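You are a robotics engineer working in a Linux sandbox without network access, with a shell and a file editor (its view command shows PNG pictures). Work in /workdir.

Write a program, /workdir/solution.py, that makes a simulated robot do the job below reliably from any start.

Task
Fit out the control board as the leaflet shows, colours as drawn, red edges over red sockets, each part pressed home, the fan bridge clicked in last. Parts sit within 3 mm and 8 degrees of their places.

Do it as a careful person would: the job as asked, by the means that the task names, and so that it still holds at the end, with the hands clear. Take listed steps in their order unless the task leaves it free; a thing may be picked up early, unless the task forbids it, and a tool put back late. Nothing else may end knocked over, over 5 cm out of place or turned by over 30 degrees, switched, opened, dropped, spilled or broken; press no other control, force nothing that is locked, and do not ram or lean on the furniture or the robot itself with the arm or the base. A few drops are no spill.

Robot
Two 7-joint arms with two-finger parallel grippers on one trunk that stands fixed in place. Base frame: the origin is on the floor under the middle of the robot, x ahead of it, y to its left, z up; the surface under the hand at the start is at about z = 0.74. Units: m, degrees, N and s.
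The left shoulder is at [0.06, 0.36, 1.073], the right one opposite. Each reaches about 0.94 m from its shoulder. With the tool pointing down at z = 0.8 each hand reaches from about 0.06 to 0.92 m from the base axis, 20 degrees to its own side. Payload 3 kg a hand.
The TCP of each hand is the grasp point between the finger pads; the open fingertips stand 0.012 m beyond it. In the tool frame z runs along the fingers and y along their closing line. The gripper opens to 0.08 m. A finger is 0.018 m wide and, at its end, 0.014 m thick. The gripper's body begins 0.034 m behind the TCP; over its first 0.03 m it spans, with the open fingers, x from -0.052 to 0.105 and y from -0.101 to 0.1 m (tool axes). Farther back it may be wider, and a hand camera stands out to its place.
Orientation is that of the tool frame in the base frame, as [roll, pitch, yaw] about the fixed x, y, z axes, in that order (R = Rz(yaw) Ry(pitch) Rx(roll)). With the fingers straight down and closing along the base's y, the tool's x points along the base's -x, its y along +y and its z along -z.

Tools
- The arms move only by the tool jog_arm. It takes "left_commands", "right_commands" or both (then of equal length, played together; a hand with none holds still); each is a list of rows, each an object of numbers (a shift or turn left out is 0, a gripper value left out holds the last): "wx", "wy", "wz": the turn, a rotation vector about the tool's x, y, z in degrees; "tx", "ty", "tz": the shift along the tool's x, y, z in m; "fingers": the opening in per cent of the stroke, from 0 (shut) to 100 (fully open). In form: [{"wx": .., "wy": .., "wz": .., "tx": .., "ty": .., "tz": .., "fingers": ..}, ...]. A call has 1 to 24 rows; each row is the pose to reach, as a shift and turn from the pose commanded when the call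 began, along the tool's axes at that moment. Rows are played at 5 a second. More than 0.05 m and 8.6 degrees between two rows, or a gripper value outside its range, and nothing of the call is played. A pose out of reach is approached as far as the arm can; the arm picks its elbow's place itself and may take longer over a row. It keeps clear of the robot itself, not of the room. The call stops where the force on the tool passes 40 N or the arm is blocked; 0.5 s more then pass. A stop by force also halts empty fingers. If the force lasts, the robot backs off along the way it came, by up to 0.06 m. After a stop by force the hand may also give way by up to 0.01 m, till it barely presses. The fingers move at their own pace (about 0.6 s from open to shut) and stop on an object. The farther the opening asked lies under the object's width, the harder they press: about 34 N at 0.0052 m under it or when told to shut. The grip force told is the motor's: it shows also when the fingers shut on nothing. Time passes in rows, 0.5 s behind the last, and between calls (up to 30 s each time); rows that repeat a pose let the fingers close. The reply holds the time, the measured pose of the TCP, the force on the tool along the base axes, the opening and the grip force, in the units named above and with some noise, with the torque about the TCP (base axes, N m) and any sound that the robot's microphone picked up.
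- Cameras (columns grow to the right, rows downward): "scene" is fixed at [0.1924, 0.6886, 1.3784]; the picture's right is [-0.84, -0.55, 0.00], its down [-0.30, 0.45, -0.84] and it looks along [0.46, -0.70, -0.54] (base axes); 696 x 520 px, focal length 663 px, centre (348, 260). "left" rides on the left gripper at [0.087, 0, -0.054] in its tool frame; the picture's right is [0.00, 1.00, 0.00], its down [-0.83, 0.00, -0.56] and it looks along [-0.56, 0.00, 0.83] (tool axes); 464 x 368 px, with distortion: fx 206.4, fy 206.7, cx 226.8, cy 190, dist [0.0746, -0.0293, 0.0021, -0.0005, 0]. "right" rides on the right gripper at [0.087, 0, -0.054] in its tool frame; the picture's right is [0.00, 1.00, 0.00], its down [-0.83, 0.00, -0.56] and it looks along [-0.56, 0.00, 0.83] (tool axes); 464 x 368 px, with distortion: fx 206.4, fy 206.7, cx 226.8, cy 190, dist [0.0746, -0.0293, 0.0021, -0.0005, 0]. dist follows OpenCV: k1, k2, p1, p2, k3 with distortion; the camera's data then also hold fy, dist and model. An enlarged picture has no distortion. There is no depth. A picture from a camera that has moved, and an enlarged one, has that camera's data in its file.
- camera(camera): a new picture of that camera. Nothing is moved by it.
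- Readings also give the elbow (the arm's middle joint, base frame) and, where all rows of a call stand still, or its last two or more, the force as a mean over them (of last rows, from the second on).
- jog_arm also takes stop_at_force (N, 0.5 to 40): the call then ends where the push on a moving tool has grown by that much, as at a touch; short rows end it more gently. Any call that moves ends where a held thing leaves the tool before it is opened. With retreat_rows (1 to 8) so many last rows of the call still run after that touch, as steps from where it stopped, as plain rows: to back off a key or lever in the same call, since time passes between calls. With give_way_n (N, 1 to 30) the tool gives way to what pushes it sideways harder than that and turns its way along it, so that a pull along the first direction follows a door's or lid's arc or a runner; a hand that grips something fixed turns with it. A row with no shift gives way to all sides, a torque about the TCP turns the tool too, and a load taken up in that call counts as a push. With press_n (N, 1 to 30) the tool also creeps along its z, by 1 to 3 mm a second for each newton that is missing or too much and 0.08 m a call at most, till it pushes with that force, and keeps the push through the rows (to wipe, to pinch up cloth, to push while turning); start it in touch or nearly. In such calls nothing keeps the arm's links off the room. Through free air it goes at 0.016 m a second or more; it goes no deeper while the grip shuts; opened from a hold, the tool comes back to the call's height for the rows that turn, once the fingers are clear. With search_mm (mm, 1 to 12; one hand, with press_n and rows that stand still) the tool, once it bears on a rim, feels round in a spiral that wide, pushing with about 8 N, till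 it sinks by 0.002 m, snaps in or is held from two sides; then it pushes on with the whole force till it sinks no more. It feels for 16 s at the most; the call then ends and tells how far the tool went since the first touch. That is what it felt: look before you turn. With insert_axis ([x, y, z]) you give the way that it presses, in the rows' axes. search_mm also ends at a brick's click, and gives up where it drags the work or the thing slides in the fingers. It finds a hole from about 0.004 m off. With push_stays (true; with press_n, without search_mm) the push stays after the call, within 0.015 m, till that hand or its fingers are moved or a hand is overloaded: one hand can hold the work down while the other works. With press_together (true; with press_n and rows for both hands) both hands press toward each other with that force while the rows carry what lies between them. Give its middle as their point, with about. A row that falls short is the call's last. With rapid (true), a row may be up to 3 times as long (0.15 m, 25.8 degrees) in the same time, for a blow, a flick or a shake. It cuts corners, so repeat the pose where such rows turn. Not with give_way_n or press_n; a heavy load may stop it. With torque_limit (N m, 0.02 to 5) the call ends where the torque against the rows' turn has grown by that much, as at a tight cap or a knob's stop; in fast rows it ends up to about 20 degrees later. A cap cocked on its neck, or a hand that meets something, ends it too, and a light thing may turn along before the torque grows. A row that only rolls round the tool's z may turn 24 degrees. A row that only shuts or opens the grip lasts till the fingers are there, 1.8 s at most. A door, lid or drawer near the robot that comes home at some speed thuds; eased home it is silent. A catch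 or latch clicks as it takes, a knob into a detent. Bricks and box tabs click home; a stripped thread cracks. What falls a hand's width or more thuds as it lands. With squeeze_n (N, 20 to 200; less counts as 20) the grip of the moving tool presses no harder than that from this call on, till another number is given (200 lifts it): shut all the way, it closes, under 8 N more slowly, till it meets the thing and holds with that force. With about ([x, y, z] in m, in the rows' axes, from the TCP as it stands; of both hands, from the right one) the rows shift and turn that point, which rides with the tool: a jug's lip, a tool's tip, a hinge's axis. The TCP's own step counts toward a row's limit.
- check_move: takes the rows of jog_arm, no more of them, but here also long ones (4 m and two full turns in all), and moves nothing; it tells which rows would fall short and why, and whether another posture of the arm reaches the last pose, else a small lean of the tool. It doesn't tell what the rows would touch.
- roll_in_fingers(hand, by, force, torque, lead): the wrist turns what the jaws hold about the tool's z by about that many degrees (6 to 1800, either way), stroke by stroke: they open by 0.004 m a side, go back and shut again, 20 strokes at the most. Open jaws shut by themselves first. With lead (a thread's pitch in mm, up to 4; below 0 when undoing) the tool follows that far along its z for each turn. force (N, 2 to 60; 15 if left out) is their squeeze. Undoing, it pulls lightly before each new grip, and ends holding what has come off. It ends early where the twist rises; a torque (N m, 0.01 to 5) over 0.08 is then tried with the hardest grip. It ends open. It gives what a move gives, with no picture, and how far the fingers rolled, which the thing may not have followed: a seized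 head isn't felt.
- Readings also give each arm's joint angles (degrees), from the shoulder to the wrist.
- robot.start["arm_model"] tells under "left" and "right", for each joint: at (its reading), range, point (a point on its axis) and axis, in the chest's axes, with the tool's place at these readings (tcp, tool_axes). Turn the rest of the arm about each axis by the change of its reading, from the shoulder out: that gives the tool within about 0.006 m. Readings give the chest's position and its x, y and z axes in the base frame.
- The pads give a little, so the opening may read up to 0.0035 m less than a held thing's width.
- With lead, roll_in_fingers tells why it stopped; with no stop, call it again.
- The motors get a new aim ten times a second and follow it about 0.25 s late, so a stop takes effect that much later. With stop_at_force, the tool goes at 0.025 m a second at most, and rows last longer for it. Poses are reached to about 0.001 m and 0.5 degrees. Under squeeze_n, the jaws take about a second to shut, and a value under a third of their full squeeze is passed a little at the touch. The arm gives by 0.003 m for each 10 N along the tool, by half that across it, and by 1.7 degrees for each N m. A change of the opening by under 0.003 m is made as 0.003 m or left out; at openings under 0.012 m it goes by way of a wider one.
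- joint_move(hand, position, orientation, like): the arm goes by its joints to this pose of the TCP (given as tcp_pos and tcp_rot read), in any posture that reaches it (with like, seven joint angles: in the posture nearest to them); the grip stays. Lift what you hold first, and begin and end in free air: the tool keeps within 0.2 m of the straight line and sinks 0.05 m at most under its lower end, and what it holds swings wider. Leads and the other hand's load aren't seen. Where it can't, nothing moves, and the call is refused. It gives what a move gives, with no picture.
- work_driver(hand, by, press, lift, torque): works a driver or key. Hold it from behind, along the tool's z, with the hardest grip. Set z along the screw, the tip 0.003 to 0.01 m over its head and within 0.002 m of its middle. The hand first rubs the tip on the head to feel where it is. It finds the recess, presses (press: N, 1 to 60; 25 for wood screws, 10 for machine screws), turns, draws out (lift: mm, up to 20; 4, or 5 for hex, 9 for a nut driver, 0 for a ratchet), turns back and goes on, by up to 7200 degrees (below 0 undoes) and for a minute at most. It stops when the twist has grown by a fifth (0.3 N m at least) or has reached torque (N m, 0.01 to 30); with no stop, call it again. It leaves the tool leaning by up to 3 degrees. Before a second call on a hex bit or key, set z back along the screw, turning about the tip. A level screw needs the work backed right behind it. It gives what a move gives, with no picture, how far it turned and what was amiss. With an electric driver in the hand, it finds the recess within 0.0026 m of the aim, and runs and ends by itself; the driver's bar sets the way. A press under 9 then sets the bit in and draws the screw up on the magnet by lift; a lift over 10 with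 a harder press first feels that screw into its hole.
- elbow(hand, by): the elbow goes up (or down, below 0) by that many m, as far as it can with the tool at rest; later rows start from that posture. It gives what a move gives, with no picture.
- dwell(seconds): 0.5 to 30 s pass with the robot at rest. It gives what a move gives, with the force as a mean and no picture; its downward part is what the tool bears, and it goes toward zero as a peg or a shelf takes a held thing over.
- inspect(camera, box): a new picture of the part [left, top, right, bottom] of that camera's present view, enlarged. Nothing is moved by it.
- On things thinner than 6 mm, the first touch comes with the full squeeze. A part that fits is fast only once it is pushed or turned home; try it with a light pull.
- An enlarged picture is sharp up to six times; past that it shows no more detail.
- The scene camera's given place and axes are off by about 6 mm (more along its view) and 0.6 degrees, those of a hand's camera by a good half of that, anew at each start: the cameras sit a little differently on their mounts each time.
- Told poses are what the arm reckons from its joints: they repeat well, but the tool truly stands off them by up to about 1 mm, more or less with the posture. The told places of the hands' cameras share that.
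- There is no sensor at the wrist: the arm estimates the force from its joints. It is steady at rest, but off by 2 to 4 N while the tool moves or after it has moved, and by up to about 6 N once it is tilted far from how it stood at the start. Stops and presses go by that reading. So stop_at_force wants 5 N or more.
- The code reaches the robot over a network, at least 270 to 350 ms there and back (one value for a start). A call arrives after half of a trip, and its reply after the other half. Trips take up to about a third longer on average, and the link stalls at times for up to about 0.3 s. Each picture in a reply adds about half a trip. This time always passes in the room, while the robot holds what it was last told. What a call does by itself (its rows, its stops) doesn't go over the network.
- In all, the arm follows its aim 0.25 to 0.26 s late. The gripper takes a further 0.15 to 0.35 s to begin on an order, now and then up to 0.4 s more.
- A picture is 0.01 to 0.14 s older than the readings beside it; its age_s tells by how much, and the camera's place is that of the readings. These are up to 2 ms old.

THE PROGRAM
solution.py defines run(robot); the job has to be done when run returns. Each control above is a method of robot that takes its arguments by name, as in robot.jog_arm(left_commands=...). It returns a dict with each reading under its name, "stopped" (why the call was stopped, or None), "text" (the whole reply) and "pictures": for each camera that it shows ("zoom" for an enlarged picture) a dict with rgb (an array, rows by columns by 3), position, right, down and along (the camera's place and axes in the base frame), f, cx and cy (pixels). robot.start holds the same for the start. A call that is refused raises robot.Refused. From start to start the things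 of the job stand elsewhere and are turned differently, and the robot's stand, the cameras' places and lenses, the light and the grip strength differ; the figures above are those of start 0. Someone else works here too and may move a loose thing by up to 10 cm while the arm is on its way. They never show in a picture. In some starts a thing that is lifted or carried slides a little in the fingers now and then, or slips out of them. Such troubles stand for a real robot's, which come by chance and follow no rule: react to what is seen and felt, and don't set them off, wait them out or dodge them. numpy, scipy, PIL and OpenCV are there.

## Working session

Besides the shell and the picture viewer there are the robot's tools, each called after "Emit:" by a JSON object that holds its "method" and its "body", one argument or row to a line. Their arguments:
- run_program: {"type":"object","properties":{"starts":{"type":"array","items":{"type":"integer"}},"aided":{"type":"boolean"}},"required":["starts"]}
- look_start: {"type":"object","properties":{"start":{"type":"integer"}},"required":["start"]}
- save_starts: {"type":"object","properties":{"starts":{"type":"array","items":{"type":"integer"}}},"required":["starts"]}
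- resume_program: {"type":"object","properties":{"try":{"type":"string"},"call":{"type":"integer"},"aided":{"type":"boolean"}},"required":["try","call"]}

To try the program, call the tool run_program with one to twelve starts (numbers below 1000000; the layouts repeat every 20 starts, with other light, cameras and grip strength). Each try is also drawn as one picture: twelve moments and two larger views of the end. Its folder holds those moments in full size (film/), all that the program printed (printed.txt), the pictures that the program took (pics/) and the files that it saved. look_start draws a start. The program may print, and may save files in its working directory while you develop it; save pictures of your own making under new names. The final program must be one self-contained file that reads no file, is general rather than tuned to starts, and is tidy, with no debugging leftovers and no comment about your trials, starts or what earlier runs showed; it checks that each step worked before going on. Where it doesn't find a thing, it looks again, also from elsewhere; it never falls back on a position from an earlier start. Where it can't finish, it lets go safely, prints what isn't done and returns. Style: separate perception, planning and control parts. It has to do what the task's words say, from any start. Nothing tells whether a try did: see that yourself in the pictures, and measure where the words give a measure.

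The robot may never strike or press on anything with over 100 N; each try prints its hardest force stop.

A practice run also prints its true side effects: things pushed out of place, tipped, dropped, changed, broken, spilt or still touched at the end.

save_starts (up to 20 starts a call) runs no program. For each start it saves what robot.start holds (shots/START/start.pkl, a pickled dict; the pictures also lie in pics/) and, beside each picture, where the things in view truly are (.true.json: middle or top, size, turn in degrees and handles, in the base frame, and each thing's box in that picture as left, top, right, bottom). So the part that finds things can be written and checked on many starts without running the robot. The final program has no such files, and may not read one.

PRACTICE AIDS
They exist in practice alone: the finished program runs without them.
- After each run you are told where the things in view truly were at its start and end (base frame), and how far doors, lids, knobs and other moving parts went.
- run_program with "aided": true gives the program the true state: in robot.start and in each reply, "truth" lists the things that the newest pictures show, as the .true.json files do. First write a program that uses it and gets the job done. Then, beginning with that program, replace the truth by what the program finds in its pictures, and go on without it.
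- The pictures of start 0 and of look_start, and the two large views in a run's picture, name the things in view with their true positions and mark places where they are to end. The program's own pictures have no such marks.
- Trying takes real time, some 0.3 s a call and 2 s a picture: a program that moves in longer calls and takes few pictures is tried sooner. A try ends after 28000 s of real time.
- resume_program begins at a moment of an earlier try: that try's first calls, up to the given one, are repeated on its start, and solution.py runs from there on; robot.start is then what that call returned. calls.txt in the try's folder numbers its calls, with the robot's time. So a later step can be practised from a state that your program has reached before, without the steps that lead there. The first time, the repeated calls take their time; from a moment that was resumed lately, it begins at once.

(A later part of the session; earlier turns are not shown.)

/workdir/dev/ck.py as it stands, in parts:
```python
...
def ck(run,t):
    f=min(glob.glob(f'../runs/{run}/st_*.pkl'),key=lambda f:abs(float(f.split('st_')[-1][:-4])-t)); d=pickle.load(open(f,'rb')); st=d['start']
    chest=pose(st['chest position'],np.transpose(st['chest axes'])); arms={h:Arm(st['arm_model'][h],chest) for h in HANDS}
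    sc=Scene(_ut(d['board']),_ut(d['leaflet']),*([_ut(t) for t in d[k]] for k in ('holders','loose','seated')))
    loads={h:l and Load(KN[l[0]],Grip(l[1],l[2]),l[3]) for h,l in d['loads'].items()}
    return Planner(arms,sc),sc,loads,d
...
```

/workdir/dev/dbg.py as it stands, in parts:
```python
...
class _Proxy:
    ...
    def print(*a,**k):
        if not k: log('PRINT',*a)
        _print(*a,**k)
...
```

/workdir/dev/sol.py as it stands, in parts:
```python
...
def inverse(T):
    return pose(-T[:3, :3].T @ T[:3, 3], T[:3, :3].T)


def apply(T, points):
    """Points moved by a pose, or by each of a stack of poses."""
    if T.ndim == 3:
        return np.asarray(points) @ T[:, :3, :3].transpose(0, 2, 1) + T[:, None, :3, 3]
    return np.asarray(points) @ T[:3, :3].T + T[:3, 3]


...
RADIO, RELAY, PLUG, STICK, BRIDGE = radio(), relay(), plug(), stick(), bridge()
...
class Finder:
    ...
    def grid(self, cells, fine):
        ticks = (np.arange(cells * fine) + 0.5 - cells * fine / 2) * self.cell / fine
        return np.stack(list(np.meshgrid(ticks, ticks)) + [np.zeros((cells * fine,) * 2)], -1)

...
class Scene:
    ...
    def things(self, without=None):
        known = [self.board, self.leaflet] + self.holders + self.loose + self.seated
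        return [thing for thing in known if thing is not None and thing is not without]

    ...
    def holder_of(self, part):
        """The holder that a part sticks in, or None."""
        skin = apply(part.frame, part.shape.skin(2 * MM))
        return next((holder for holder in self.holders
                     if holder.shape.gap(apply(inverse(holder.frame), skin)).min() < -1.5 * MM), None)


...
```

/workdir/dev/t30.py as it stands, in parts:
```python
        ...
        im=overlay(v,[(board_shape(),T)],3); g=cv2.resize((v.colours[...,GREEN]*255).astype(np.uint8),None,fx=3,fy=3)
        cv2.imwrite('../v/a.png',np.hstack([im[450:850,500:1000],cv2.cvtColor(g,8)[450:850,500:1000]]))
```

View /workdir/runs/021_start40/o060_lift.jpg

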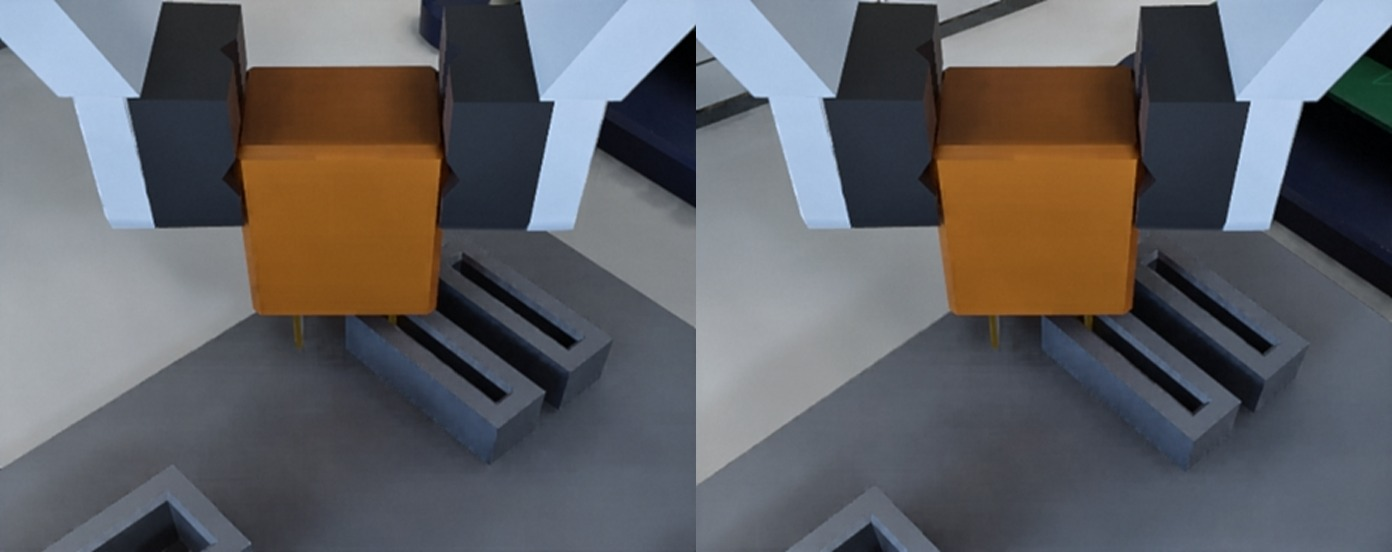

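```bash
cd /workdir; cat src/44_plan.py
```

```text
# ======================================================================================
# Planning: picks, hand-overs and routes
# ======================================================================================

HOVER = 0.07
STRAIN_COST = 0.12
LEG = np.radians(90)
MEETING_PLACES = ((-0.19, 0.04, 0.07), (-0.19, 0, 0.07), (-0.19, 0.04, 0.09), (-0.18, 0, 0.09), (-0.18, 0, 0.11),
                  (-0.17, -0.04, 0.13), (-0.17, -0.07, 0.2), (-0.05, -0.1, 0.27))


@dataclass
class Stance:
    """A pose of a hand, with the postures there and at HOVER behind it."""
    hand: str
    tool: np.ndarray
    posture: np.ndarray
    hover: np.ndarray
    strain: float


@dataclass
class Meeting:
    """Where one hand shows a part and the other takes it from its top."""
    giver: Stance
    taker: Stance
    top: Grip
    merit: float


@dataclass
class Pick:
    stance: Stance
    grip: Grip
    merit: float


@dataclass
class Push:
    stance: Stance
    shift: np.ndarray
    merit: float


def upright_worth(limit, cost):
    """Rates tool poses in a part's frame by how straight they come down on its top."""
    return lambda tools: np.where(lean_of(tools) < limit, -cost * lean_of(tools) / 15, -np.inf)


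def from_above(tools):
    """Rates tool poses by how straight they come down on the table."""
    return np.where(lean_of(tools) < 58, -0.25 * (lean_of(tools) / 45) ** 2, -np.inf)


class Planner:
    def __init__(self, arms, scene):
        self.arms, self.scene = arms, scene
        self.failed = []
        self.rests = {hand: self.stances(hand, [pose([0.36, SIDE[hand] * 0.4, 1.03], DOWN)], [])[0].posture
                      for hand in HANDS}
        self.resting = {hand: self.limbs(hand, self.rests[hand]) for hand in HANDS}

    def stances(self, hand, tools, things):
        """For each pose, the easiest stance whose links keep clear of the things, or None.

        A pose near one at which something has failed counts as a hard one.
        """
        arm, tools = self.arms[hand], np.array(tools)
        angles, strains = arm.postures(tools)
        gaps = clearance(things, arm.spheres(angles.reshape(-1, 7)), arm.RADII).reshape(strains.shape)
        strains = np.where(gaps > 5 * MM, strains + 2 * ramp(gaps, 0.03, 0), np.inf)
        for failed in self.failed:
            strains[np.abs((tools - failed)[:, :3] * [1, 1, 1, 10]).max((1, 2)) < 0.3] += 5
        rows, best = np.arange(len(tools)), strains.argmin(1)
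        hovers, reached = arm.solve(backed(tools, HOVER), angles[rows, best], 14, 0.1)
        reached &= np.isfinite(strains[rows, best]) & (clearance(things, arm.spheres(hovers), arm.RADII) > 5 * MM)
        return [Stance(hand, tools[n], angles[n, best[n]], hovers[n], strains[n, best[n]]) if reached[n] else None
                for n in rows]

    def seats(self, kind, socket):
        frame = self.scene.socket(socket)
        return [frame, frame @ HALF_TURN] if kind.either_way else [frame]

    def seating(self, hand, kind, grip, socket):
        """The easiest stance that sets a part held like this into its socket, or None."""
        if lean_of(grip.tool) > 34 or abs(grip.tool[2, 1]) > 0.2 or np.linalg.norm(grip.tool[:2, 3]) > 0.02:
            return None
        things = self.scene.obstacles()
        tools = np.array([seat @ grip.tool for seat in self.seats(kind, socket)])
        tools = tools[gripper_clearance(things, tools, grip.width + 3 * MM) > 0.3 * MM]
        found = [stance for stance in self.stances(hand, tools, things) if stance] if len(tools) else []
        return min(found, key=lambda stance: stance.strain, default=None)

    def tops(self, kind, socket):
        """The grips straight from above with which a part can be seated."""
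        def rate(tools):
            off_centre = np.abs(((tools[:, :3, 3] - kind.shape.centre) * tools[:, :3, 0]).sum(1))
            return np.where(off_centre < 1.1 * MM, upright_worth(1, 0)(tools), -np.inf)
        found = clear_grips(square_grips(kind), rate, seen_from(self.scene.socket(socket), self.scene.obstacles()))
        return [grip for grip in found if grip.merit > found[0].merit - 0.5]

    def meeting(self, hand, grip, top):
        """The easiest place and orientation for passing a part to the other hand, or None."""
        giving, taking = grip.tool[:3, 2], top.tool[:3, 2]
        own = axes(giving + taking + 1e-3 * top.tool[:3, 0], giving - taking)
        across = axes(-UP, [0, -SIDE[hand], 0])
        turns = [turn("zx", (yaw, pitch)) @ across @ turn("z", roll) @ own.T for roll in range(0, 360, 30)
                 for yaw, pitch in ((0, 0), (25, 0), (-25, 0), (0, 20), (0, -20), (0, 35), (0, -35))]
        things, found = self.scene.obstacles(), []
        for x, y, height in MEETING_PLACES:
            place = apply(self.scene.board.frame, [x, y, height])
            frames = np.array([pose(place, rotation) for rotation in turns])
            for held, back in ((grip, 0), (grip, HOVER), (top, 0), (top, HOVER)):
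                frames = frames[gripper_clearance(things, backed(frames @ held.tool, back), STROKE, 0.03) > 0.018]
            if len(frames):
                pairs = zip(self.stances(hand, frames @ grip.tool, things),
                            self.stances(OTHER[hand], frames @ top.tool, things))
                found += [Meeting(giver, taker, top, -STRAIN_COST * (giver.strain + taker.strain) - 3 * height)
                          for giver, taker in pairs if giver and taker]
            if any(meeting.merit > -0.9 for meeting in found):
                break
        return max(found, key=lambda meeting: meeting.merit, default=None)

    def handover(self, hand, kind, grip, socket):
        """The best way to pass a part that is held like this on to the other hand, or None."""
        tops, found = self.tops(kind, socket), []
        if not tops:
            return None
        tools, widths = np.array([top.tool for top in tops]), np.array([top.width for top in tops])
        giver = gripper_at(grip.tool, grip.width)[:1] + gripper_at(grip.tool, grip.opening)
        gaps = np.minimum(finger_clearance(giver, tools, widths), gripper_clearance(giver, tools, opening_for(widths)))
        scores = np.array([top.merit for top in tops]) + comfort(gaps + 0.8 * MM)
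        for n in unlike(tops, scores):
            if found and scores[n] < max(merit for merit, _ in found) + 0.4:
                break
            seating = self.seating(OTHER[hand], kind, tops[n], socket)
            meeting = seating and self.meeting(hand, grip, tops[n])
            if meeting:
                found.append((scores[n] + meeting.merit - STRAIN_COST * seating.strain, meeting))
        return max(found, key=lambda pair: pair[0], default=(0, None))[1]

    def picks(self, part, grips):
        """The best of the grips that a hand can reach, the best first."""
        things, found = self.scene.obstacles(part), []
        grips = [grips[n] for n in unlike(grips)[:20]]
        for hand in HANDS if grips else ():
            stances = self.stances(hand, [part.frame @ grip.tool for grip in grips], things + self.resting[OTHER[hand]])
            found += [Pick(stance, grip, grip.merit - STRAIN_COST * stance.strain)
                      for stance, grip in zip(stances, grips) if stance]
        return sorted(found, key=lambda pick: -pick.merit)

    def direct_pick(self, part, socket):
        """The best pick after which the same hand can seat the part, or None."""
        things, found = self.scene.obstacles(part), []
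        for seat in self.seats(part.kind, socket):
            grips = clear_grips(square_grips(part.kind),
                                lambda tools: from_above(part.frame @ tools) + upright_worth(31, 0.15)(tools),
                                seen_from(part.frame, things) + seen_from(seat, things))
            for pick in self.picks(part, grips)[:6]:
                seating = self.seating(pick.stance.hand, part.kind, pick.grip, socket)
                if seating:
                    found.append(Pick(pick.stance, pick.grip, pick.merit - STRAIN_COST * seating.strain))
        return max(found, key=lambda pick: pick.merit, default=None)

    def passing_pick(self, part, socket):
        """The best pick after which the other hand can take the part over, or None."""
        around, grips = seen_from(part.frame, self.scene.obstacles(part)), []
        for top in self.tops(part.kind, socket):
            def rate(tools):
                apart = tools[:, :3, 2] @ top.tool[:3, 2] < 0.1
                return np.where(apart, top.merit - 1, -np.inf) + from_above(part.frame @ tools)
            taker = gripper_at(top.tool, top.width)[:1] + gripper_at(top.tool, top.opening)
            grips += clear_grips(square_grips(part.kind), rate, around + taker)
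        for pick in self.picks(part, grips)[:5]:
            if self.handover(pick.stance.hand, part.kind, pick.grip, socket):
                return pick
        return None

    def any_pick(self, part):
        """The best pick that merely lifts the part, or None."""
        around = seen_from(part.frame, self.scene.obstacles(part))
        grips = [grip for some in (square_grips(part.kind), rough_grips(part)) if some
                 for grip in clear_grips(some, lambda tools: from_above(part.frame @ tools), around)]
        return next(iter(self.picks(part, grips)), None)

    def pick(self, part, socket):
        """A pick that leads on to the socket if there is a good one, else one to move the part to a better place."""
        found = None
        for plan, worth in ((self.direct_pick, 0.3), (self.passing_pick, 0), (lambda *_: self.any_pick(part), -1.3)):
            if found is None or found.merit < worth + 0.5:
                pick = plan(part, socket)
                if pick and (found is None or pick.merit + worth > found.merit):
                    found = Pick(pick.stance, pick.grip, pick.merit + worth)
        return found

    def room_at(self, spots, without=None):
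        """What places are worth for picking from: the room round them, less a cost toward the table's front edge."""
        room = clearance(self.scene.things(without), spots[:, None], enough=0.06)
        room = np.minimum(room, clearance([self.scene.leaflet], spots[:, None], enough=0.15) / 2)
        forward = self.scene.board.frame[0, 3] - spots[:, 0]
        return room - 0.1 * np.maximum(forward, 0) - np.maximum(forward - 0.125, 0)

    def free_spots(self, near):
        """Places well on the table with room all round, the best first."""
        spots = apply(self.scene.board.frame, lattice((-400, 400), (-120, 70), 10, 20))
        return spots[best_of_each(spots / 0.06, self.room_at(spots) - 0.03 * np.linalg.norm(spots - near, axis=1))]

    def slides(self, part):
        """Level shifts that take a part to more room and meet nothing on the way, the best first."""
        skin, lengths = apply(part.frame, part.shape.skin(4 * MM)) + 1.5 * MM * UP, np.arange(0, 0.2, 0.005)
        shifts = []
        for way in turn("z", np.arange(0, 360, 10)[:, None])[:, :, 0]:
            gaps = clearance(self.scene.things(part), skin + lengths[:, None, None] * way, enough=MM)
            shifts += [length * way for length in lengths[np.logical_and.accumulate(gaps > gaps[0] - 1.5 * MM)][3:]]
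        shifts = np.reshape(shifts, (-1, 3))
        worth = self.room_at(part.middle + shifts, part) - 0.1 * np.linalg.norm(shifts, axis=1)
        return shifts[best_of_each(np.column_stack([4 * unit(shifts), shifts / 0.06]), worth)]

    def pusher(self, part, shift):
        """The stance from which the shut fingers can slide a part by this much, or None."""
        things, skin, way = self.scene.obstacles(part), apply(part.frame, part.shape.skin(2 * MM)), unit(shift)
        low, high, tools, flaws = skin[:, 2].min(), skin[:, 2].max(), [], []
        for roll, tilt, lean in itertools.product(range(0, 360, 90), (0, -25, 25), (0, -20, 20)):
            rotation = axes(way, -UP) @ turn("yx", (tilt, lean)) @ turn("z", roll)
            tips = FINGER_SKIN[0] @ rotation.T
            lowest = tips[:, 2].min()
            for height, aside in itertools.product(np.array([2, 5, 9]) * MM, np.array([0, -5, 5]) * MM):
                if low + height < high - 2.5 * MM:
                    front = (tips[tips[:, 2] - lowest < high - low - height + 2 * MM] @ way).max()
                    place = part.middle + aside * np.cross(UP, way) + way * (((skin - part.middle) @ way).min() - 3 * MM - front)
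                    tools.append(pose([*place[:2], low + height - lowest], rotation))
                    flaws.append(lean_of(tools[-1]) / 30 + 120 * height + 80 * abs(aside))
        tools, clear = np.reshape(tools, (-1, 4, 4)), np.argsort(flaws)
        path = [(backed(tools, back), things + [part]) for back in (0, 0.01, 0.025)]
        for poses, around in path + [(pose(way * gone) @ tools, things) for gone in np.arange(distance(shift, 0) + 4 * MM, 0, -0.01)]:
            clear = clear[gripper_clearance(around, poses[clear], 0) > 1.2 * MM]
        found, clear = [], clear[:12]
        for hand in HANDS if len(clear) else ():
            starts, ends = (self.stances(hand, poses[clear], things + self.resting[OTHER[hand]]) for poses in (tools, pose(shift) @ tools))
            found += [(flaws[n] + 0.3 * (start.strain + end.strain), start) for n, start, end in zip(clear, starts, ends) if start and end]
        return min(found, key=lambda pair: pair[0], default=(0, None))[1]

    def push(self, part, socket):
        """The best way to slide a part to where it can be picked up, or None."""
        found, index = [], self.scene.loose.index(part)
        for shift in self.slides(part):
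            stance = self.pusher(part, shift)
            if stance:
                self.scene.loose[index] = part_at(part.kind, shifted(part.frame, shift))
                pick = self.pick(self.scene.loose[index], socket)
                self.scene.loose[index] = part
                worth = (min(pick.merit, 0) if pick else -4) - 3 * distance(shift, 0) - STRAIN_COST * stance.strain
                found.append(Push(stance, shift + 3 * MM * unit(shift), worth - 1.7))
                if worth > -0.5 - 0.1 * len(found) or len(found) == 12:
                    break
        return max(found, key=lambda push: push.merit, default=None)

    def steadying(self, hand, holder, near, others):
        """The stance whose shut fingertips stand just over a holder's plate, as near to a point as they can, or None."""
        things, tools, flaws = self.scene.obstacles(), [], []
        spots = apply(holder.frame, lattice((-68, 68), (-43, 43), 7, 12))
        for yaw, tilt in itertools.product(range(0, 360, 30), (0, 25, -25, 45, -45)):
            rotation = turn("yz", (tilt, yaw)) @ DOWN
            tips = TIP_SKIN[0] @ rotation.T
            tip = tips[tips[:, 2] < tips[:, 2].min() + MM].mean(0)
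            tools += [pose(spot - tip, rotation) for spot in spots]
            flaws += [distance(spot[:2], near[:2]) + 3e-4 * abs(tilt) for spot in spots]
        tools, flaws = np.array(tools), np.array(flaws)
        for some in np.array_split(np.argsort(flaws), 40):
            for back in (0, 0.02, HOVER):
                some = some[gripper_clearance(things, backed(tools[some], back), 0) > 2 * MM]
                some = some[gripper_clearance(others, backed(tools[some], back), 0, 0.02) > 0.012]
            for stance in self.stances(hand, tools[some], things + others) if len(some) else ():
                if stance and stance.strain < 4:
                    return stance
        return None

    def lay_downs(self, hand, load, near):
        """Stances that lay a held part on a free spot, all unlike each other; those that leave it upright come first."""
        kind, grip = load.kind, load.grip
        things, spots = self.scene.obstacles(), self.free_spots(near)[:24]
        along, closing = grip.tool[:3, 2], grip.tool[:3, 1]
        downs = [(share, unit(way + share * (along - way))) for way in kind.shape.ways_down() for share in (0, 0.25, 0.6, 1)
                 if way @ along > -0.3]
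        downs.sort(key=lambda pair: angle_between(pair[1], along) + 150 * pair[0] - 45 * (pair[1][2] < -0.99)
                   + 60 * abs(pair[1] @ closing))
        for _, down in downs:
            level = DOWN @ axes(closing, down).T
            rest = pose([*-(level @ kind.shape.centre)[:2], -(kind.shape.corners @ level.T)[:, 2].min()], level)
            frames = np.array([pose([*spot[:2], TABLE], turn("z", yaw)) @ rest for spot in spots for yaw in (0, 90, 180, 270)])
            gaps = np.minimum(gripper_clearance(things, frames @ grip.tool, grip.opening + 6 * MM),
                              clearance(self.scene.things(), apply(frames, kind.shape.skin(6 * MM)), 15 * MM))
            clear = np.flatnonzero(gaps > 0.8 * MM)
            stances = self.stances(hand, frames[clear] @ grip.tool, things) if len(clear) else []
            worth = np.array([-stance.strain - 0.03 * n if stance else -np.inf for n, stance in zip(clear, stances)])
            aside = (frames[clear, 1, 3] - self.scene.board.frame[1, 3]) / 0.2
            yield from (stances[n] for n in best_of_each(np.column_stack([aside, clear % 4]), worth))

    def putting_down(self, hand, load, near, socket):
        """The stance that lays a held part where it is best picked up for its socket, or None."""
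        found = []
        for stance in itertools.islice(self.lay_downs(hand, load, near), 14):
            pick = self.pick(part_at(load.kind, stance.tool @ inverse(load.grip.tool)), socket)
            found.append(((pick.merit if pick else -3) - STRAIN_COST * stance.strain, stance))
            if found[-1][0] > -0.2 - 0.03 * len(found):
                break
        return max(found, key=lambda pair: pair[0], default=(0, None))[1]

    def viewpoints(self, hand, point, ways):
        """Postures whose camera has a free sight of a point, with their yaws; ways are (yaw, tilt, distance)."""
        things = self.scene.obstacles()
        cameras = np.array([pose(point, turn("yz", (tilt, yaw)) @ DOWN @ MOUNT[:3, :3]) @ pose([0, 0, -away])
                            for yaw, tilt, away in ways])
        tools = cameras @ inverse(MOUNT)
        sight = point + unit(cameras[:, None, :3, 3] - point) * np.arange(0.03, 0.15, 0.006)[:, None]
        free = (gripper_clearance(things, tools, STROKE, 0.03) > 0.02) & (clearance(things, sight) > 2 * MM)
        return [(stance.posture, way[0]) for stance, way, clear in zip(self.stances(hand, tools, things), ways, free)
                if stance and clear]

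    def limbs(self, hand, posture, opening=STROKE):
        """An arm as things to keep clear of."""
        arm = self.arms[hand]
        links = [np.r_[middle, [0.85 * radius] * 3, 0, NONE] for middle, radius in zip(arm.spheres(posture)[0], arm.RADII)]
        return [Thing(Shape(links), np.eye(4))] + gripper_at(arm.forward(posture)[0][0], opening)

    def gaps(self, hand, postures, opening, load, things):
        """For each posture, how far the arm, its gripper and its load are from the things."""
        arm = self.arms[hand]
        tools = arm.forward(postures)[0]
        gaps = np.minimum(gripper_clearance(things, tools, opening, 0.03), clearance(things, arm.spheres(postures), arm.RADII))
        if load is None:
            return gaps
        return np.minimum(gaps, clearance(things, apply(tools @ inverse(load.grip.tool), load.kind.shape.skin(8 * MM))))

    def beneath(self, goal, start, load):
        """The posture, if any, that holds a load low under a stance, leaning as it does at the start."""
        arm = self.arms[goal.hand]
        now = arm.forward(start)[0][0]
        for height in (0.05, 0.07, 0.09) if lean_of(now) < 65 else ():
            tools = np.array([pose([*goal.tool[:2, 3], TABLE + height], turn("z", yaw) @ now[:3, :3])
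                              for yaw in range(-120, 121, 20)])
            postures, reached = arm.solve(tools, np.tile(start, (len(tools), 1)))
            reached &= self.gaps(goal.hand, postures, load.grip.width, load, self.scene.obstacles()) > 0.02
            if reached.any():
                return [min(postures[reached], key=lambda posture: distance(posture, start) + distance(posture, goal.posture))]
        return []

    def level_way(self, hand, start, goal, height, nearest, farthest):
        """Stops that take the tool along a straight line, raised to a height and kept between two values of x."""
        arm = self.arms[hand]
        ends = arm.forward([start, goal])[0][:, :3, 3]
        count = int(max(np.abs(goal - start).max() / (0.8 * LEG), distance(*ends) / 0.18)) + 2
        seeds, line = np.linspace(start, goal, count), np.linspace(*ends, count)
        tools = arm.forward(seeds)[0]
        tools[:, :3, 3] = np.clip(line, [nearest, -1, TABLE + height], [farthest, 1, 2])
        postures, reached = arm.solve(tools, seeds, 20, 0.1)
        reached[[0, -1]] &= np.linalg.norm(tools[[0, -1], :3, 3] - ends, axis=1) > 0.01
        return list(postures[reached])

    def routes(self, hand, start, goal, opening, load, others):
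        """Lists of postures that lead from start to goal well clear of everything.

        A load goes low over the table and away from its edge, so that it stays within reach if it falls.
        """
        arm, things = self.arms[hand], self.scene.obstacles() + others
        ends, places = self.gaps(hand, np.array([start, goal]), opening, load, things), arm.forward([start, goal])[0][:, :3, 3]
        middle = self.scene.board.frame[0, 3] if self.scene.board else 0.6
        ways = [(height, middle - 0.1 if load else 0, middle + out)
                for height in ((0.05, 0.07, 0.09, 0.12, 0.15) if load else ()) + (0.2, 0.28, 0.36) for out in (1, 0, -0.05, -0.1)]
        ways.sort(key=lambda way: way[0] + 0.7 * max(middle - way[2], 0))
        for stops in itertools.chain([] if load else [[]], (self.level_way(hand, start, goal, *way) for way in ways),
                                     [[self.rests[hand]]]):
            legs = list(zip([start] + stops, stops + [goal]))
            path = np.concatenate([np.linspace(a, b, int(np.abs(b - a).max() / 0.07) + 6) for a, b in legs])
            allowed = ends - 3 * MM + 0.12 * np.linalg.norm(arm.forward(path)[0][:, None, :3, 3] - places, axis=2)
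            if (self.gaps(hand, path, opening, load, things) >= np.minimum(allowed.min(1), 0.022)).all():
                yield [stop for a, b in legs for stop in np.linspace(a, b, int(np.abs(b - a).max() / LEG) + 2)[1:]]
```

```bash
cd /workdir; cat src/12_things.py | sed -n 1,160p; cat dev/xr.py; cat dev/ck.py
```

```text
@dataclass(eq=False)
class Kind:
    """A kind of part. Its frame has z up and lies where the part meets the rim of its socket."""
    name: str
    shape: Shape
    colour: int
    holds: list
    either_way: bool


def module(row, width, colour, body, fine=None):
    """A small circuit board with a red edge on two rows of pins."""
    pins = [box(about(side * row / 2, 0.82), about((n - 3.5) * 2.54, 0.82), (-6.1, 0), GOLD)
            for side in (-1, 1) for n in range(8)]
    return Shape(body + [box((3.25 - width / 2, width / 2), 22.75, (2.3, 4), colour),
                         box((-0.3 - width / 2, 3.25 - width / 2), 23.1, (2.3, 4.05), RED),
                         box(about(-row / 2, 2.5), 18.85, (0, 2.3), RED),
                         box(about(row / 2, 2.5), 18.85, (0, 2.3), BLACK)] + pins, fine)


def driver(name, colour):
    sink = box(12.15, 12.75, (4, 17.45), colour)
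    fins = [box(about(n * 2.73, 1.24), 12.75, (6.95, 17.45), colour) for n in range(-2, 3)]
    fine = module(12.85, 18.45, PALE, fins + [box(12.15, 12.75, (4, 6.95), colour)])
    return Kind(name, module(12.85, 18.45, PALE, [sink], fine), colour, [sink, box(18.8, 23, (2.4, 4))], False)


def radio():
    can = box(16.1, 18.1, (4, 13.35), PALE, 0.8)
    return Kind("radio module", module(20, 25.6, BLUE, [can]), BLUE, [can, box(26, 23, (2.4, 4))], False)


def relay():
    body = box(21.95, 15.95, (0, 23.9), ORANGE, 1)
    blades = [box(about(x, 0.75), about(y, 4.2), (-7.9, 0), GOLD) for x in (-6, 6) for y in (-3.25, 3.25)]
    return Kind("relay", Shape([body] + blades), ORANGE, [body], True)


def plug():
    body, nose = box(15.6, (-10.5, 3.8), (0, 14), GREEN, 0.7), box(14, 6.6, (-7, 0.7), GREEN)
    tip = box(14, 6.6, (-8, -3), GREEN, 1)
    windows = [box(about(x, 3.4), (-10.7, -9.8), (3.1, 6.5), BLACK) for x in (-5.1, 0, 5.1)]
    screws = [box(about(x, 3), about(-5, 3), (13.5, 14.3)) for x in (-5.1, 0, 5.1)]
    return Kind("terminal plug", Shape([body, nose, tip] + windows + screws), GREEN, [body, nose], False)


def fuse(name, colour):
    body, cap = box(17.9, 3.95, (0, 10.2), colour, 0.3), box(19.2, 5.25, (10.2, 12.55), colour, 0.5)
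    blades = [box(about(x, 5.2), 0.7, (-6.5, 0)) for x in (-4.7, 4.7)]
    return Kind(name, Shape([body, cap] + blades), colour, [box(19.2, 5.25, (1, 12.55))], True)


def stick():
    body = box(17, 8, (0, 30.15), PURPLE, 1.5)
    return Kind("firmware stick", Shape([body, box(12, 4.5, (-10.5, 0), PALE)]), PURPLE, [body], True)


def bridge():
    boxes = []
    for side in (-1, 1):
        boxes += [box((side * 47, side * 83.8), 41.9, (25.9, 29.5), ORANGE, 0.5),
                  box(94, (side * 18.2, side * 20.95), (25.9, 29.5), ORANGE, 0.5),
                  box(about(side * 25, 40.1), 40.1, (29.5, 40), BLACK, 0.8),
                  box(about(side * 80, 8.1), 20, (-6, 25.9), ORANGE, 0.3)]
    ends = [box((side * 48, side * 74), 41.9, (25.9, 29.5)) for side in (-1, 1)]
    return Kind("fan bridge", Shape(boxes), ORANGE, [box(90, 41.9, (25.9, 40))] + ends, True)


BLUE_DRIVER, GOLD_DRIVER = driver("blue stepper driver", BLUE), driver("gold stepper driver", GOLD)
RED_FUSE, YELLOW_FUSE = fuse("red fuse", RED), fuse("yellow fuse", GOLD)
RADIO, RELAY, PLUG, STICK, BRIDGE = radio(), relay(), plug(), stick(), bridge()
STEPS = [BLUE_DRIVER] * 3 + [GOLD_DRIVER, RADIO, RELAY, PLUG, PLUG, YELLOW_FUSE, RED_FUSE, STICK, BRIDGE]

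PCB_TOP = 18.0
SOCKET_HEIGHT = {"driver": 7.4, "radio": 7.4, "relay": 8.8, "plug": 8.8, "fuse": 9.0, "stick": 12.8, "bridge": 7.7}
BOARD_SOCKETS = ([("driver", x, 40) for x in (-48, -16, 16, 48)] + [("radio", 40, -4), ("relay", -62, -2)]
                 + [("plug", x, -49) for x in (-76, -38)] + [("fuse", x, -49) for x in (4, 42)]
                 + [("stick", 81, -30), ("bridge", 0, 40)])
HOLDER_SOCKETS = {
    "left": [("driver", -52, 28), ("plug", 0, 28), ("driver", 52, 28),
             ("driver", -52, -28), ("plug", 0, -28), ("relay", 52, -28)],
    "right": [("radio", -52, 28), ("fuse", 0, 28), ("fuse", -52, -28), ("driver", 0, -28), ("stick", 52, -28)]}


def socket_boxes(name, x, y, floor, colour=NONE):
    pieces = {"driver": [(-6.38, 5.65, 23.4, RED), (6.38, 5.65, 23.4, BLACK)],
              "radio": [(-10, 5.65, 23.4, RED), (10, 5.65, 23.4, BLACK)],
              "relay": [(-6, 5.6, 15.35, BLACK), (6, 5.6, 15.35, BLACK)],
              "bridge": [(-80, 14.6, 26.55, BLACK), (80, 14.6, 26.55, BLACK)],
              "plug": [(0, 18.2, 11, NONE)], "fuse": [(0, 19.1, 5.7, colour)], "stick": [(0, 16.6, 9.1, NONE)]}
    return [box(about(x + offset, width), about(y, length), (floor, floor + SOCKET_HEIGHT[name]), paint)
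            for offset, width, length, paint in pieces[name]]


def board_shape(fuse_colours=(NONE, NONE)):
    boxes = [box(229.5, 159.5, (0, 7.3), BLUE, 1.5), box(190, 130, (7.3, PCB_TOP - 1.6)),
             box(199.8, 139.8, (PCB_TOP - 1.6, PCB_TOP), GREEN)]
    paints = iter(fuse_colours)
    for name, x, y in BOARD_SOCKETS:
        boxes += socket_boxes(name, x, y, PCB_TOP, next(paints) if name == "fuse" else NONE)
        if name == "plug":
            boxes.append(box(about(x, 18.2), about(y + 6.5, 1.8), (PCB_TOP, PCB_TOP + 13.8)))
    return Shape(boxes)


def holder_shape(side):
    return Shape([box(160, 110, (0, 4))] + [b for s in HOLDER_SOCKETS[side] for b in socket_boxes(*s, 4)])


CAPACITORS = Shape([box(about(x, 7), about(19, 7), (PCB_TOP, PCB_TOP + 9)) for x in (-64, -32, 0, 32, 64)])
TABLE_TOP = Shape([box(3000, 3000, (-200, 0))])
WALLS = Shape([box(3000, (-900, -590), (0, 1500)), box((420, 900), 3000, (0, 1500))])
LEAFLET = Shape([box(424, (-2, 305), (-8, 1))])
LEAFLET_LEAN = pose(rotation=turn("x", 60))
LEAFLET_PRINT = ["..++......................+........",
                 ".+#####++.+++++...........+++++....",
                 ".+######+.+++++++++..+....++++++++.",
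                 ".+######..++++++++++++++..++++++++.",
                 "...+++#+.+++++++++++++++++++++++++.",
                 ".............+++.+++++++++++++++++.",
                 "........++......+++...+++++......+.",
                 ".......+++......++....+++++......+.",
                 "............+++++++++++++++++......",
                 "...+++.....+++++++++++++++++++++...",
                 "...++++++..+++++++++++++++++++++...",
                 "...++++++.++++++++++++++++++++++...",
                 "..+++++++.++++++++++++++++++++++...",
                 "..+++++++...++++++..++++++.++++....",
                 ".+......+....+++...................",
                 "............#####++.....########...",
                 "...+#++....+#######+....#+####+#...",
                 "..++++++...#########....########...",
                 "..++++++...########+....########...",
                 ".+++++++...++######+....########...",
                 "....++++........+++.....########..."]

MOUNT = pose([0.087, 0, -0.0536], axes([-0.8275, 0, -0.5615], [-0.5615, 0, 0.8275]))
STROKE, FINGERTIP = 0.08, 0.0122
PALM = Shape([box(42, 202, (-60, -34)), box(62, 206, (-100, -60)), box((-52, -20), 42, (-72, -42)),
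              box((78, 108), 30, (-80, -47)), box((30, 80), 16, (-96, -62))])


def fingers(opening):
    near = opening / MM / 2
    return Shape([box(width, (side * (near + inner), side * (near + outer)), reach) for side in (-1, 1)
                  for width, inner, outer, reach in ((17.6, 0, 14, (-6, 12.2)), (19, 7, 19, (-14, -6)),
                                                     (21, 11, 26, (-34, -14)))])


def pads(opening):
    """The black finger pads, as far as they show the hand's camera clean edges."""
    near = opening / MM / 2
    return Shape([box(width, (side * (near + inner), side * (near + outer)), reach, colour) for side in (-1, 1)
                  for width, inner, outer, reach, colour in ((17.4, 2, 9.46, (-5.2, 10.05), BLACK),
                                                             (17.6, -0.5, 2, (-5.4, 11), NONE),
                                                             (19, 7.6, 22, (-30, -4.8), NONE))])
def _run(robot):
    fitter,sockets=restore(robot,open('/workdir/dev/resume.txt').read().strip())
    try:
        for kind,socket in list(zip(STEPS,sockets))[len(fitter.scene.seated):][:_COUNT]: fitter.fit(kind,socket)
    except Trouble as t: print('Stopped',t)
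    fitter.withdraw()
_COUNT=12
from dv import *
KN={k.name:k for k in STEPS}
def _ut(d): return None if d is None else (Thing(Shape(d[0]),d[1]) if d[2] is None else part_at(KN[d[2]],d[1]))
def ck(run,t):
    f=min(glob.glob(f'../runs/{run}/st_*.pkl'),key=lambda f:abs(float(f.split('st_')[-1][:-4])-t)); d=pickle.load(open(f,'rb')); st=d['start']
    chest=pose(st['chest position'],np.transpose(st['chest axes'])); arms={h:Arm(st['arm_model'][h],chest) for h in HANDS}
    sc=Scene(_ut(d['board']),_ut(d['leaflet']),*([_ut(t) for t in d[k]] for k in ('holders','loose','seated')))
    loads={h:l and Load(KN[l[0]],Grip(l[1],l[2]),l[3]) for h,l in d['loads'].items()}
    return Planner(arms,sc),sc,loads,d
def where(sc,p): return (apply(inverse(sc.board.frame),p)*1000).round()
def unview(d):
    v=View.__new__(View); v.rgb=d['rgb'].astype(np.float32)/200; v.f,v.centre,v.told,v.camera=d['f'],d['centre'],d['told'],d['camera']
    v.open=d['open'].astype(np.float32); v.size=np.array(v.rgb.shape[1::-1]); v.colours=colour_maps(cv2.GaussianBlur(v.rgb,(0,0),0.8))
    v.expected=np.unpackbits(d['expected'])[:v.colours.size].reshape(v.colours.shape).astype(np.float32); v.hidden_by=[(Shape(b),T) for b,T in d['hidden']]; v._blurred={}
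    return v
def dd(A,B):
    s=step_of(inverse(A)@B); return '%s %s'%((s[:3]*1000).round(1),np.degrees(s[3:]).round(1))
def ov(v,items,s=1.5):
    im=cv2.resize(img(v),None,fx=s,fy=s,interpolation=cv2.INTER_CUBIC)
    for sh,T,col in items:
        for p in outline(v,sh.fine,T,3/s,0,True)[1]:
            q=(p+0.5)*s-0.5; cv2.circle(im,(int(round(q[0])),int(round(q[1]))),1,col,-1)
    return cv2.resize(im[::-1,::-1],(696,552),interpolation=cv2.INTER_AREA)
```

```bash
cd /workdir; cat src/50_body.py src/00_head.py
```

```text
# ======================================================================================
# Control: readings and plain moves
# ======================================================================================

@dataclass
class Load:
    """What a hand holds, and the opening that it read when it took hold."""
    kind: Kind
    grip: Grip
    reading: float
    tries: int = 0


class Body:
    def __init__(self, robot):
        self.robot, self.reading = robot, robot.start
        chest = pose(robot.start["chest position"], np.transpose(robot.start["chest axes"]))
        self.arms = {hand: Arm(robot.start["arm_model"][hand], chest) for hand in HANDS}
        self.offsets = dict.fromkeys(HANDS, np.eye(4))
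        self.loads = dict.fromkeys(HANDS)

    def told(self, hand):
        return pose(self.reading[f"{hand}_tcp_pos"], turn("xyz", self.reading[f"{hand}_tcp_rot"]))

    def tool(self, hand):
        """The tool's pose in the frame of its camera's pictures."""
        return self.told(hand) @ self.offsets[hand]

    def posture(self, hand):
        return np.radians(self.reading[f"{hand}_joint angles"])

    def width(self, hand):
        return self.reading[f"{hand}_width"]

    def held(self, hand):
        """The pose of the part in a hand."""
        return self.tool(hand) @ inverse(self.loads[hand].grip.tool)

    def picture(self, hand, point, size, correction):
        if point is None:
            picture = self.robot.camera(camera=hand)["pictures"][hand]
        else:
            lens = self.robot.start["pictures"][hand]
            x, y, depth = apply(inverse(self.tool(hand) @ MOUNT @ correction), point)
            whole = np.array(np.shape(lens["rgb"])[1::-1])
            half = whole / 2 * np.clip(lens["f"] * size / depth / whole[1], 0.17, 1)
            middle = np.array([x, y]) / depth * lens["f"] * (1 + lens["dist"][0] * (x * x + y * y) / depth ** 2)
            middle = np.clip(middle + [lens["cx"], lens["cy"]], half, whole - half)
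            corners = np.rint(np.r_[middle - half, middle + half]).astype(int).tolist()
            picture = self.robot.inspect(camera=hand, box=corners)["pictures"]["zoom"]
        camera = pose(picture["position"], axes(picture["down"], picture["along"]))
        self.offsets[hand] = inverse(self.told(hand)) @ camera @ inverse(MOUNT)
        return picture

    def play(self, hand, rows, **options):
        """Plays rows; tells whether they ran to their end."""
        try:
            self.reading = self.robot.jog_arm(**{f"{hand}_commands": rows}, **options)
        except self.robot.Refused as refusal:
            raise Trouble(f"a move of the {hand} hand was refused: {refusal}") from None
        return not self.reading["stopped"]

    def jog(self, hand, target, opening=None, pace=0.04, **options):
        """Moves the tool straight to a pose, at most pace metres a row; tells whether it got there."""
        step = step_of(inverse(self.tool(hand)) @ target)
        step[3:] = np.degrees(step[3:])
        count = min(24, int(max(np.linalg.norm(step[:3]) / pace, np.linalg.norm(step[3:]) / 7)) + 1)
        rows = [dict(zip(("tx", "ty", "tz", "wx", "wy", "wz"), (step * (n + 1) / count).tolist())) for n in range(count)]
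        if opening is not None:
            rows = [dict(row, fingers=min(100.0, 100 * opening / STROKE)) for row in rows]
        return self.play(hand, rows, **options) and distance(self.tool(hand)[:3, 3], target[:3, 3]) < 4 * MM

    def set_fingers(self, hand, opening):
        self.play(hand, [{"fingers": min(100.0, 100 * opening / STROKE)}] * 2)

    def release(self, hand, opening):
        """Opens the fingers to this width, or wider where they still bear on something."""
        self.loads[hand] = None
        for wider in (0, 4, 8, 14):
            self.set_fingers(hand, opening + wider * MM)
            if self.reading[f"{hand}_grip_force"] < 5:
                return

    def press(self, hand, direction, force, **options):
        """Pushes along a direction of the base frame till the force is reached; tells whether something clicked home."""
        along = (direction @ self.tool(hand)[:3, :3]).tolist()
        self.play(hand, [{"tz": 0.0}] * 8, press_n=force, insert_axis=along, **options)
        return any(line.startswith("heard") and ("snap" in line or "click" in line) for line in self.reading["text"].splitlines())

    def swing(self, hand, posture):
        """Goes to a posture by the joints; tells whether it got there."""
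        target = self.arms[hand].forward(posture)[0][0]
        orientation = Rotation.from_matrix(target[:3, :3]).as_euler("xyz", degrees=True)
        try:
            self.reading = self.robot.joint_move(hand=hand, position=target[:3, 3].tolist(),
                                                 orientation=orientation.tolist(), like=np.degrees(posture).tolist())
        except self.robot.Refused:
            return False
        return not self.reading["stopped"]
"""Fits out the control board as the leaflet shows.

Every part is found by colour, measured by fitting its shape to enlarged pictures, turned upright
by passing it from hand to hand where it lies on its side, and pressed into its socket.

Parts of this file: geometry, shapes, perception, planning, control, the job.
"""
import copy
import functools
import itertools
from dataclasses import dataclass, field

import cv2
import numpy as np
from scipy.spatial import ConvexHull
from scipy.spatial.transform import Rotation

MM = 0.001
TABLE = 0.74
HANDS = ("left", "right")
OTHER = {"left": "right", "right": "left"}
SIDE = {"left": 1, "right": -1}
UP = np.array([0.0, 0.0, 1.0])


class Trouble(Exception):
    """A step did not work; the job decides whether to try it again."""


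# ======================================================================================
# Geometry
# ======================================================================================

def turn(axis, degrees):
    return Rotation.from_euler(axis, degrees, degrees=True).as_matrix()


def pose(position=(0, 0, 0), rotation=None):
    T = np.eye(4)
    T[:3, 3] = position
    if rotation is not None:
        T[:3, :3] = rotation
    return T


def inverse(T):
    return pose(-T[:3, :3].T @ T[:3, 3], T[:3, :3].T)


def apply(T, points):
    """Points moved by a pose, or by each of a stack of poses."""
    if T.ndim == 3:
        return np.asarray(points) @ T[:, :3, :3].transpose(0, 2, 1) + T[:, None, :3, 3]
    return np.asarray(points) @ T[:3, :3].T + T[:3, 3]


def shifted(T, shift):
    return pose(T[:3, 3] + shift, T[:3, :3])


def twist(step):
    """The pose of a shift (first three numbers) and a rotation vector (last three)."""
    return pose(step[:3], Rotation.from_rotvec(step[3:]).as_matrix())


def step_of(T):
    return np.r_[T[:3, 3], Rotation.from_matrix(T[:3, :3]).as_rotvec()]


def backed(T, by):
    """A tool's pose drawn back along its own fingers."""
    return T @ pose([0, 0, -by])


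def angle_of(R):
    return float(np.degrees(np.arccos(np.clip((np.trace(R[:3, :3]) - 1) / 2, -1, 1))))


def angle_between(a, b):
    return float(np.degrees(np.arccos(np.clip(unit(a) @ unit(b), -1, 1))))


def unit(v):
    v = np.asarray(v, float)
    return v / (np.linalg.norm(v, axis=-1, keepdims=True) + 1e-12)


def distance(a, b):
    return float(np.linalg.norm(np.asarray(a) - np.asarray(b)))


def alike(A, B, shift, degrees):
    """Whether two poses differ by less than this."""
    return distance(A[:3, 3], B[:3, 3]) < shift and angle_of(inverse(A) @ B) < degrees


def axes(y, z):
    """The rotation with this z axis whose y axis is nearest to the given one."""
    z = unit(z)
    x = unit(np.cross(y, z))
    return np.column_stack([x, np.cross(z, x), z])


DOWN = np.diag([-1.0, 1.0, -1.0])
HALF_TURN = np.diag([-1.0, -1.0, 1.0, 1.0])
```

```bash
cd /workdir/dev; export OMP_NUM_THREADS=1; cat > t38.py <<'E'
from ck import *
pl,sc,loads,d=ck('021_start40',777.7)
part=[p for p in sc.loose if p.kind is RELAY][0]; h=sc.holder_of(part)
T=inverse(h.frame)@part.frame
print('relay in holder',T[:3,3]*1000,np.degrees(np.arctan2(T[1,0],T[0,0])))
print('holder',h.frame[:3,3],np.degrees(np.arctan2(h.frame[1,0],h.frame[0,0])),'board',sc.board.frame[:3,3])
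import matplotlib; matplotlib.use('Agg'); import matplotlib.pyplot as plt
fig,ax=plt.subplots(1,2,figsize=(14,7))
def draw(a,sh,F,c):
    for b in sh.boxes:
        m,s=b[:3],b[3:6]
        P=np.array([[m[0]+i*s[0],m[1]+j*s[1],m[2]] for i,j in((-1,-1),(1,-1),(1,1),(-1,1),(-1,-1))]); P=apply(F,P)*1000; a.plot(P[:,0],P[:,1],c,lw=0.7)
for t in sc.things():
    draw(ax[0],t.shape,t.frame,'k' if t.kind is None else 'r')
ax[0].set_aspect(1); ax[0].grid()
draw(ax[1],h.shape,np.eye(4),'k'); draw(ax[1],part.shape,T,'r'); ax[1].set_aspect(1); c=T[:3,3]*1000; ax[1].set_xlim(c[0]-30,c[0]+30); ax[1].set_ylim(c[1]-30,c[1]+30); ax[1].grid()
plt.savefig('../v/a.png',dpi=80)
E
python t38.py; cat ../shots/0/pics/*scene*.true.json 2>/dev/null | head -0; ls ../runs/021_start40/*.json 2>/dev/null; ls ../runs/021_start40 | grep -v "^o\|^st_"
```

```text
relay in holder [44.08 44.02 14.21] 136.4250075814396
holder [0.66 0.17 0.74] -87.39696239798258 board [ 0.68 -0.05  0.74]
calls.txt
carry.txt
film
film.png
log.txt
pics
printed.txt
solution.pyTraceback (most recent call last):
  File "/workdir/dev/t38.py", line 7, in <module>
    import matplotlib; matplotlib.use('Agg'); import matplotlib.pyplot as plt
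    ^^^^^^^^^^^^^^^^^
ModuleNotFoundError: No module named 'matplotlib'
```

```bash
cd /workdir/dev; export OMP_NUM_THREADS=1; cat > t38.py <<'E'
from ck import *
pl,sc,loads,d=ck('021_start40',777.7)
part=[p for p in sc.loose if p.kind is RELAY][0]; h=sc.holder_of(part)
T=inverse(h.frame)@part.frame
print('relay in holder',T[:3,3]*1000,np.degrees(np.arctan2(T[1,0],T[0,0])))
def draw(im,sh,F,c,o,s):
    for b in sh.boxes:
        m,z=b[:3],b[3:6]
        P=np.array([[m[0]+i*z[0],m[1]+j*z[1],m[2]] for i,j in((-1,-1),(1,-1),(1,1),(-1,1))]); P=apply(F,P)[:,:2]*1000-o
        cv2.polylines(im,[np.rint(P*[s,-s]+300).astype(np.int32)],True,c,1,cv2.LINE_AA)
a=np.full((600,600,3),255,np.uint8); b=a.copy()
for t in sc.things(): draw(a,t.shape,t.frame,(0,0,0) if t.kind is None else (0,0,255),sc.board.frame[:2,3]*1000+[0,100],0.85)
draw(b,h.shape,np.eye(4),(0,0,0),T[:2,3]*1000,9); draw(b,part.shape,T,(0,0,255),T[:2,3]*1000,9)
cv2.imwrite('../v/a.png',np.hstack([a,b]))
E
python t38.py
```

```text
relay in holder [44.08 44.02 14.21] 136.4250075814396
```

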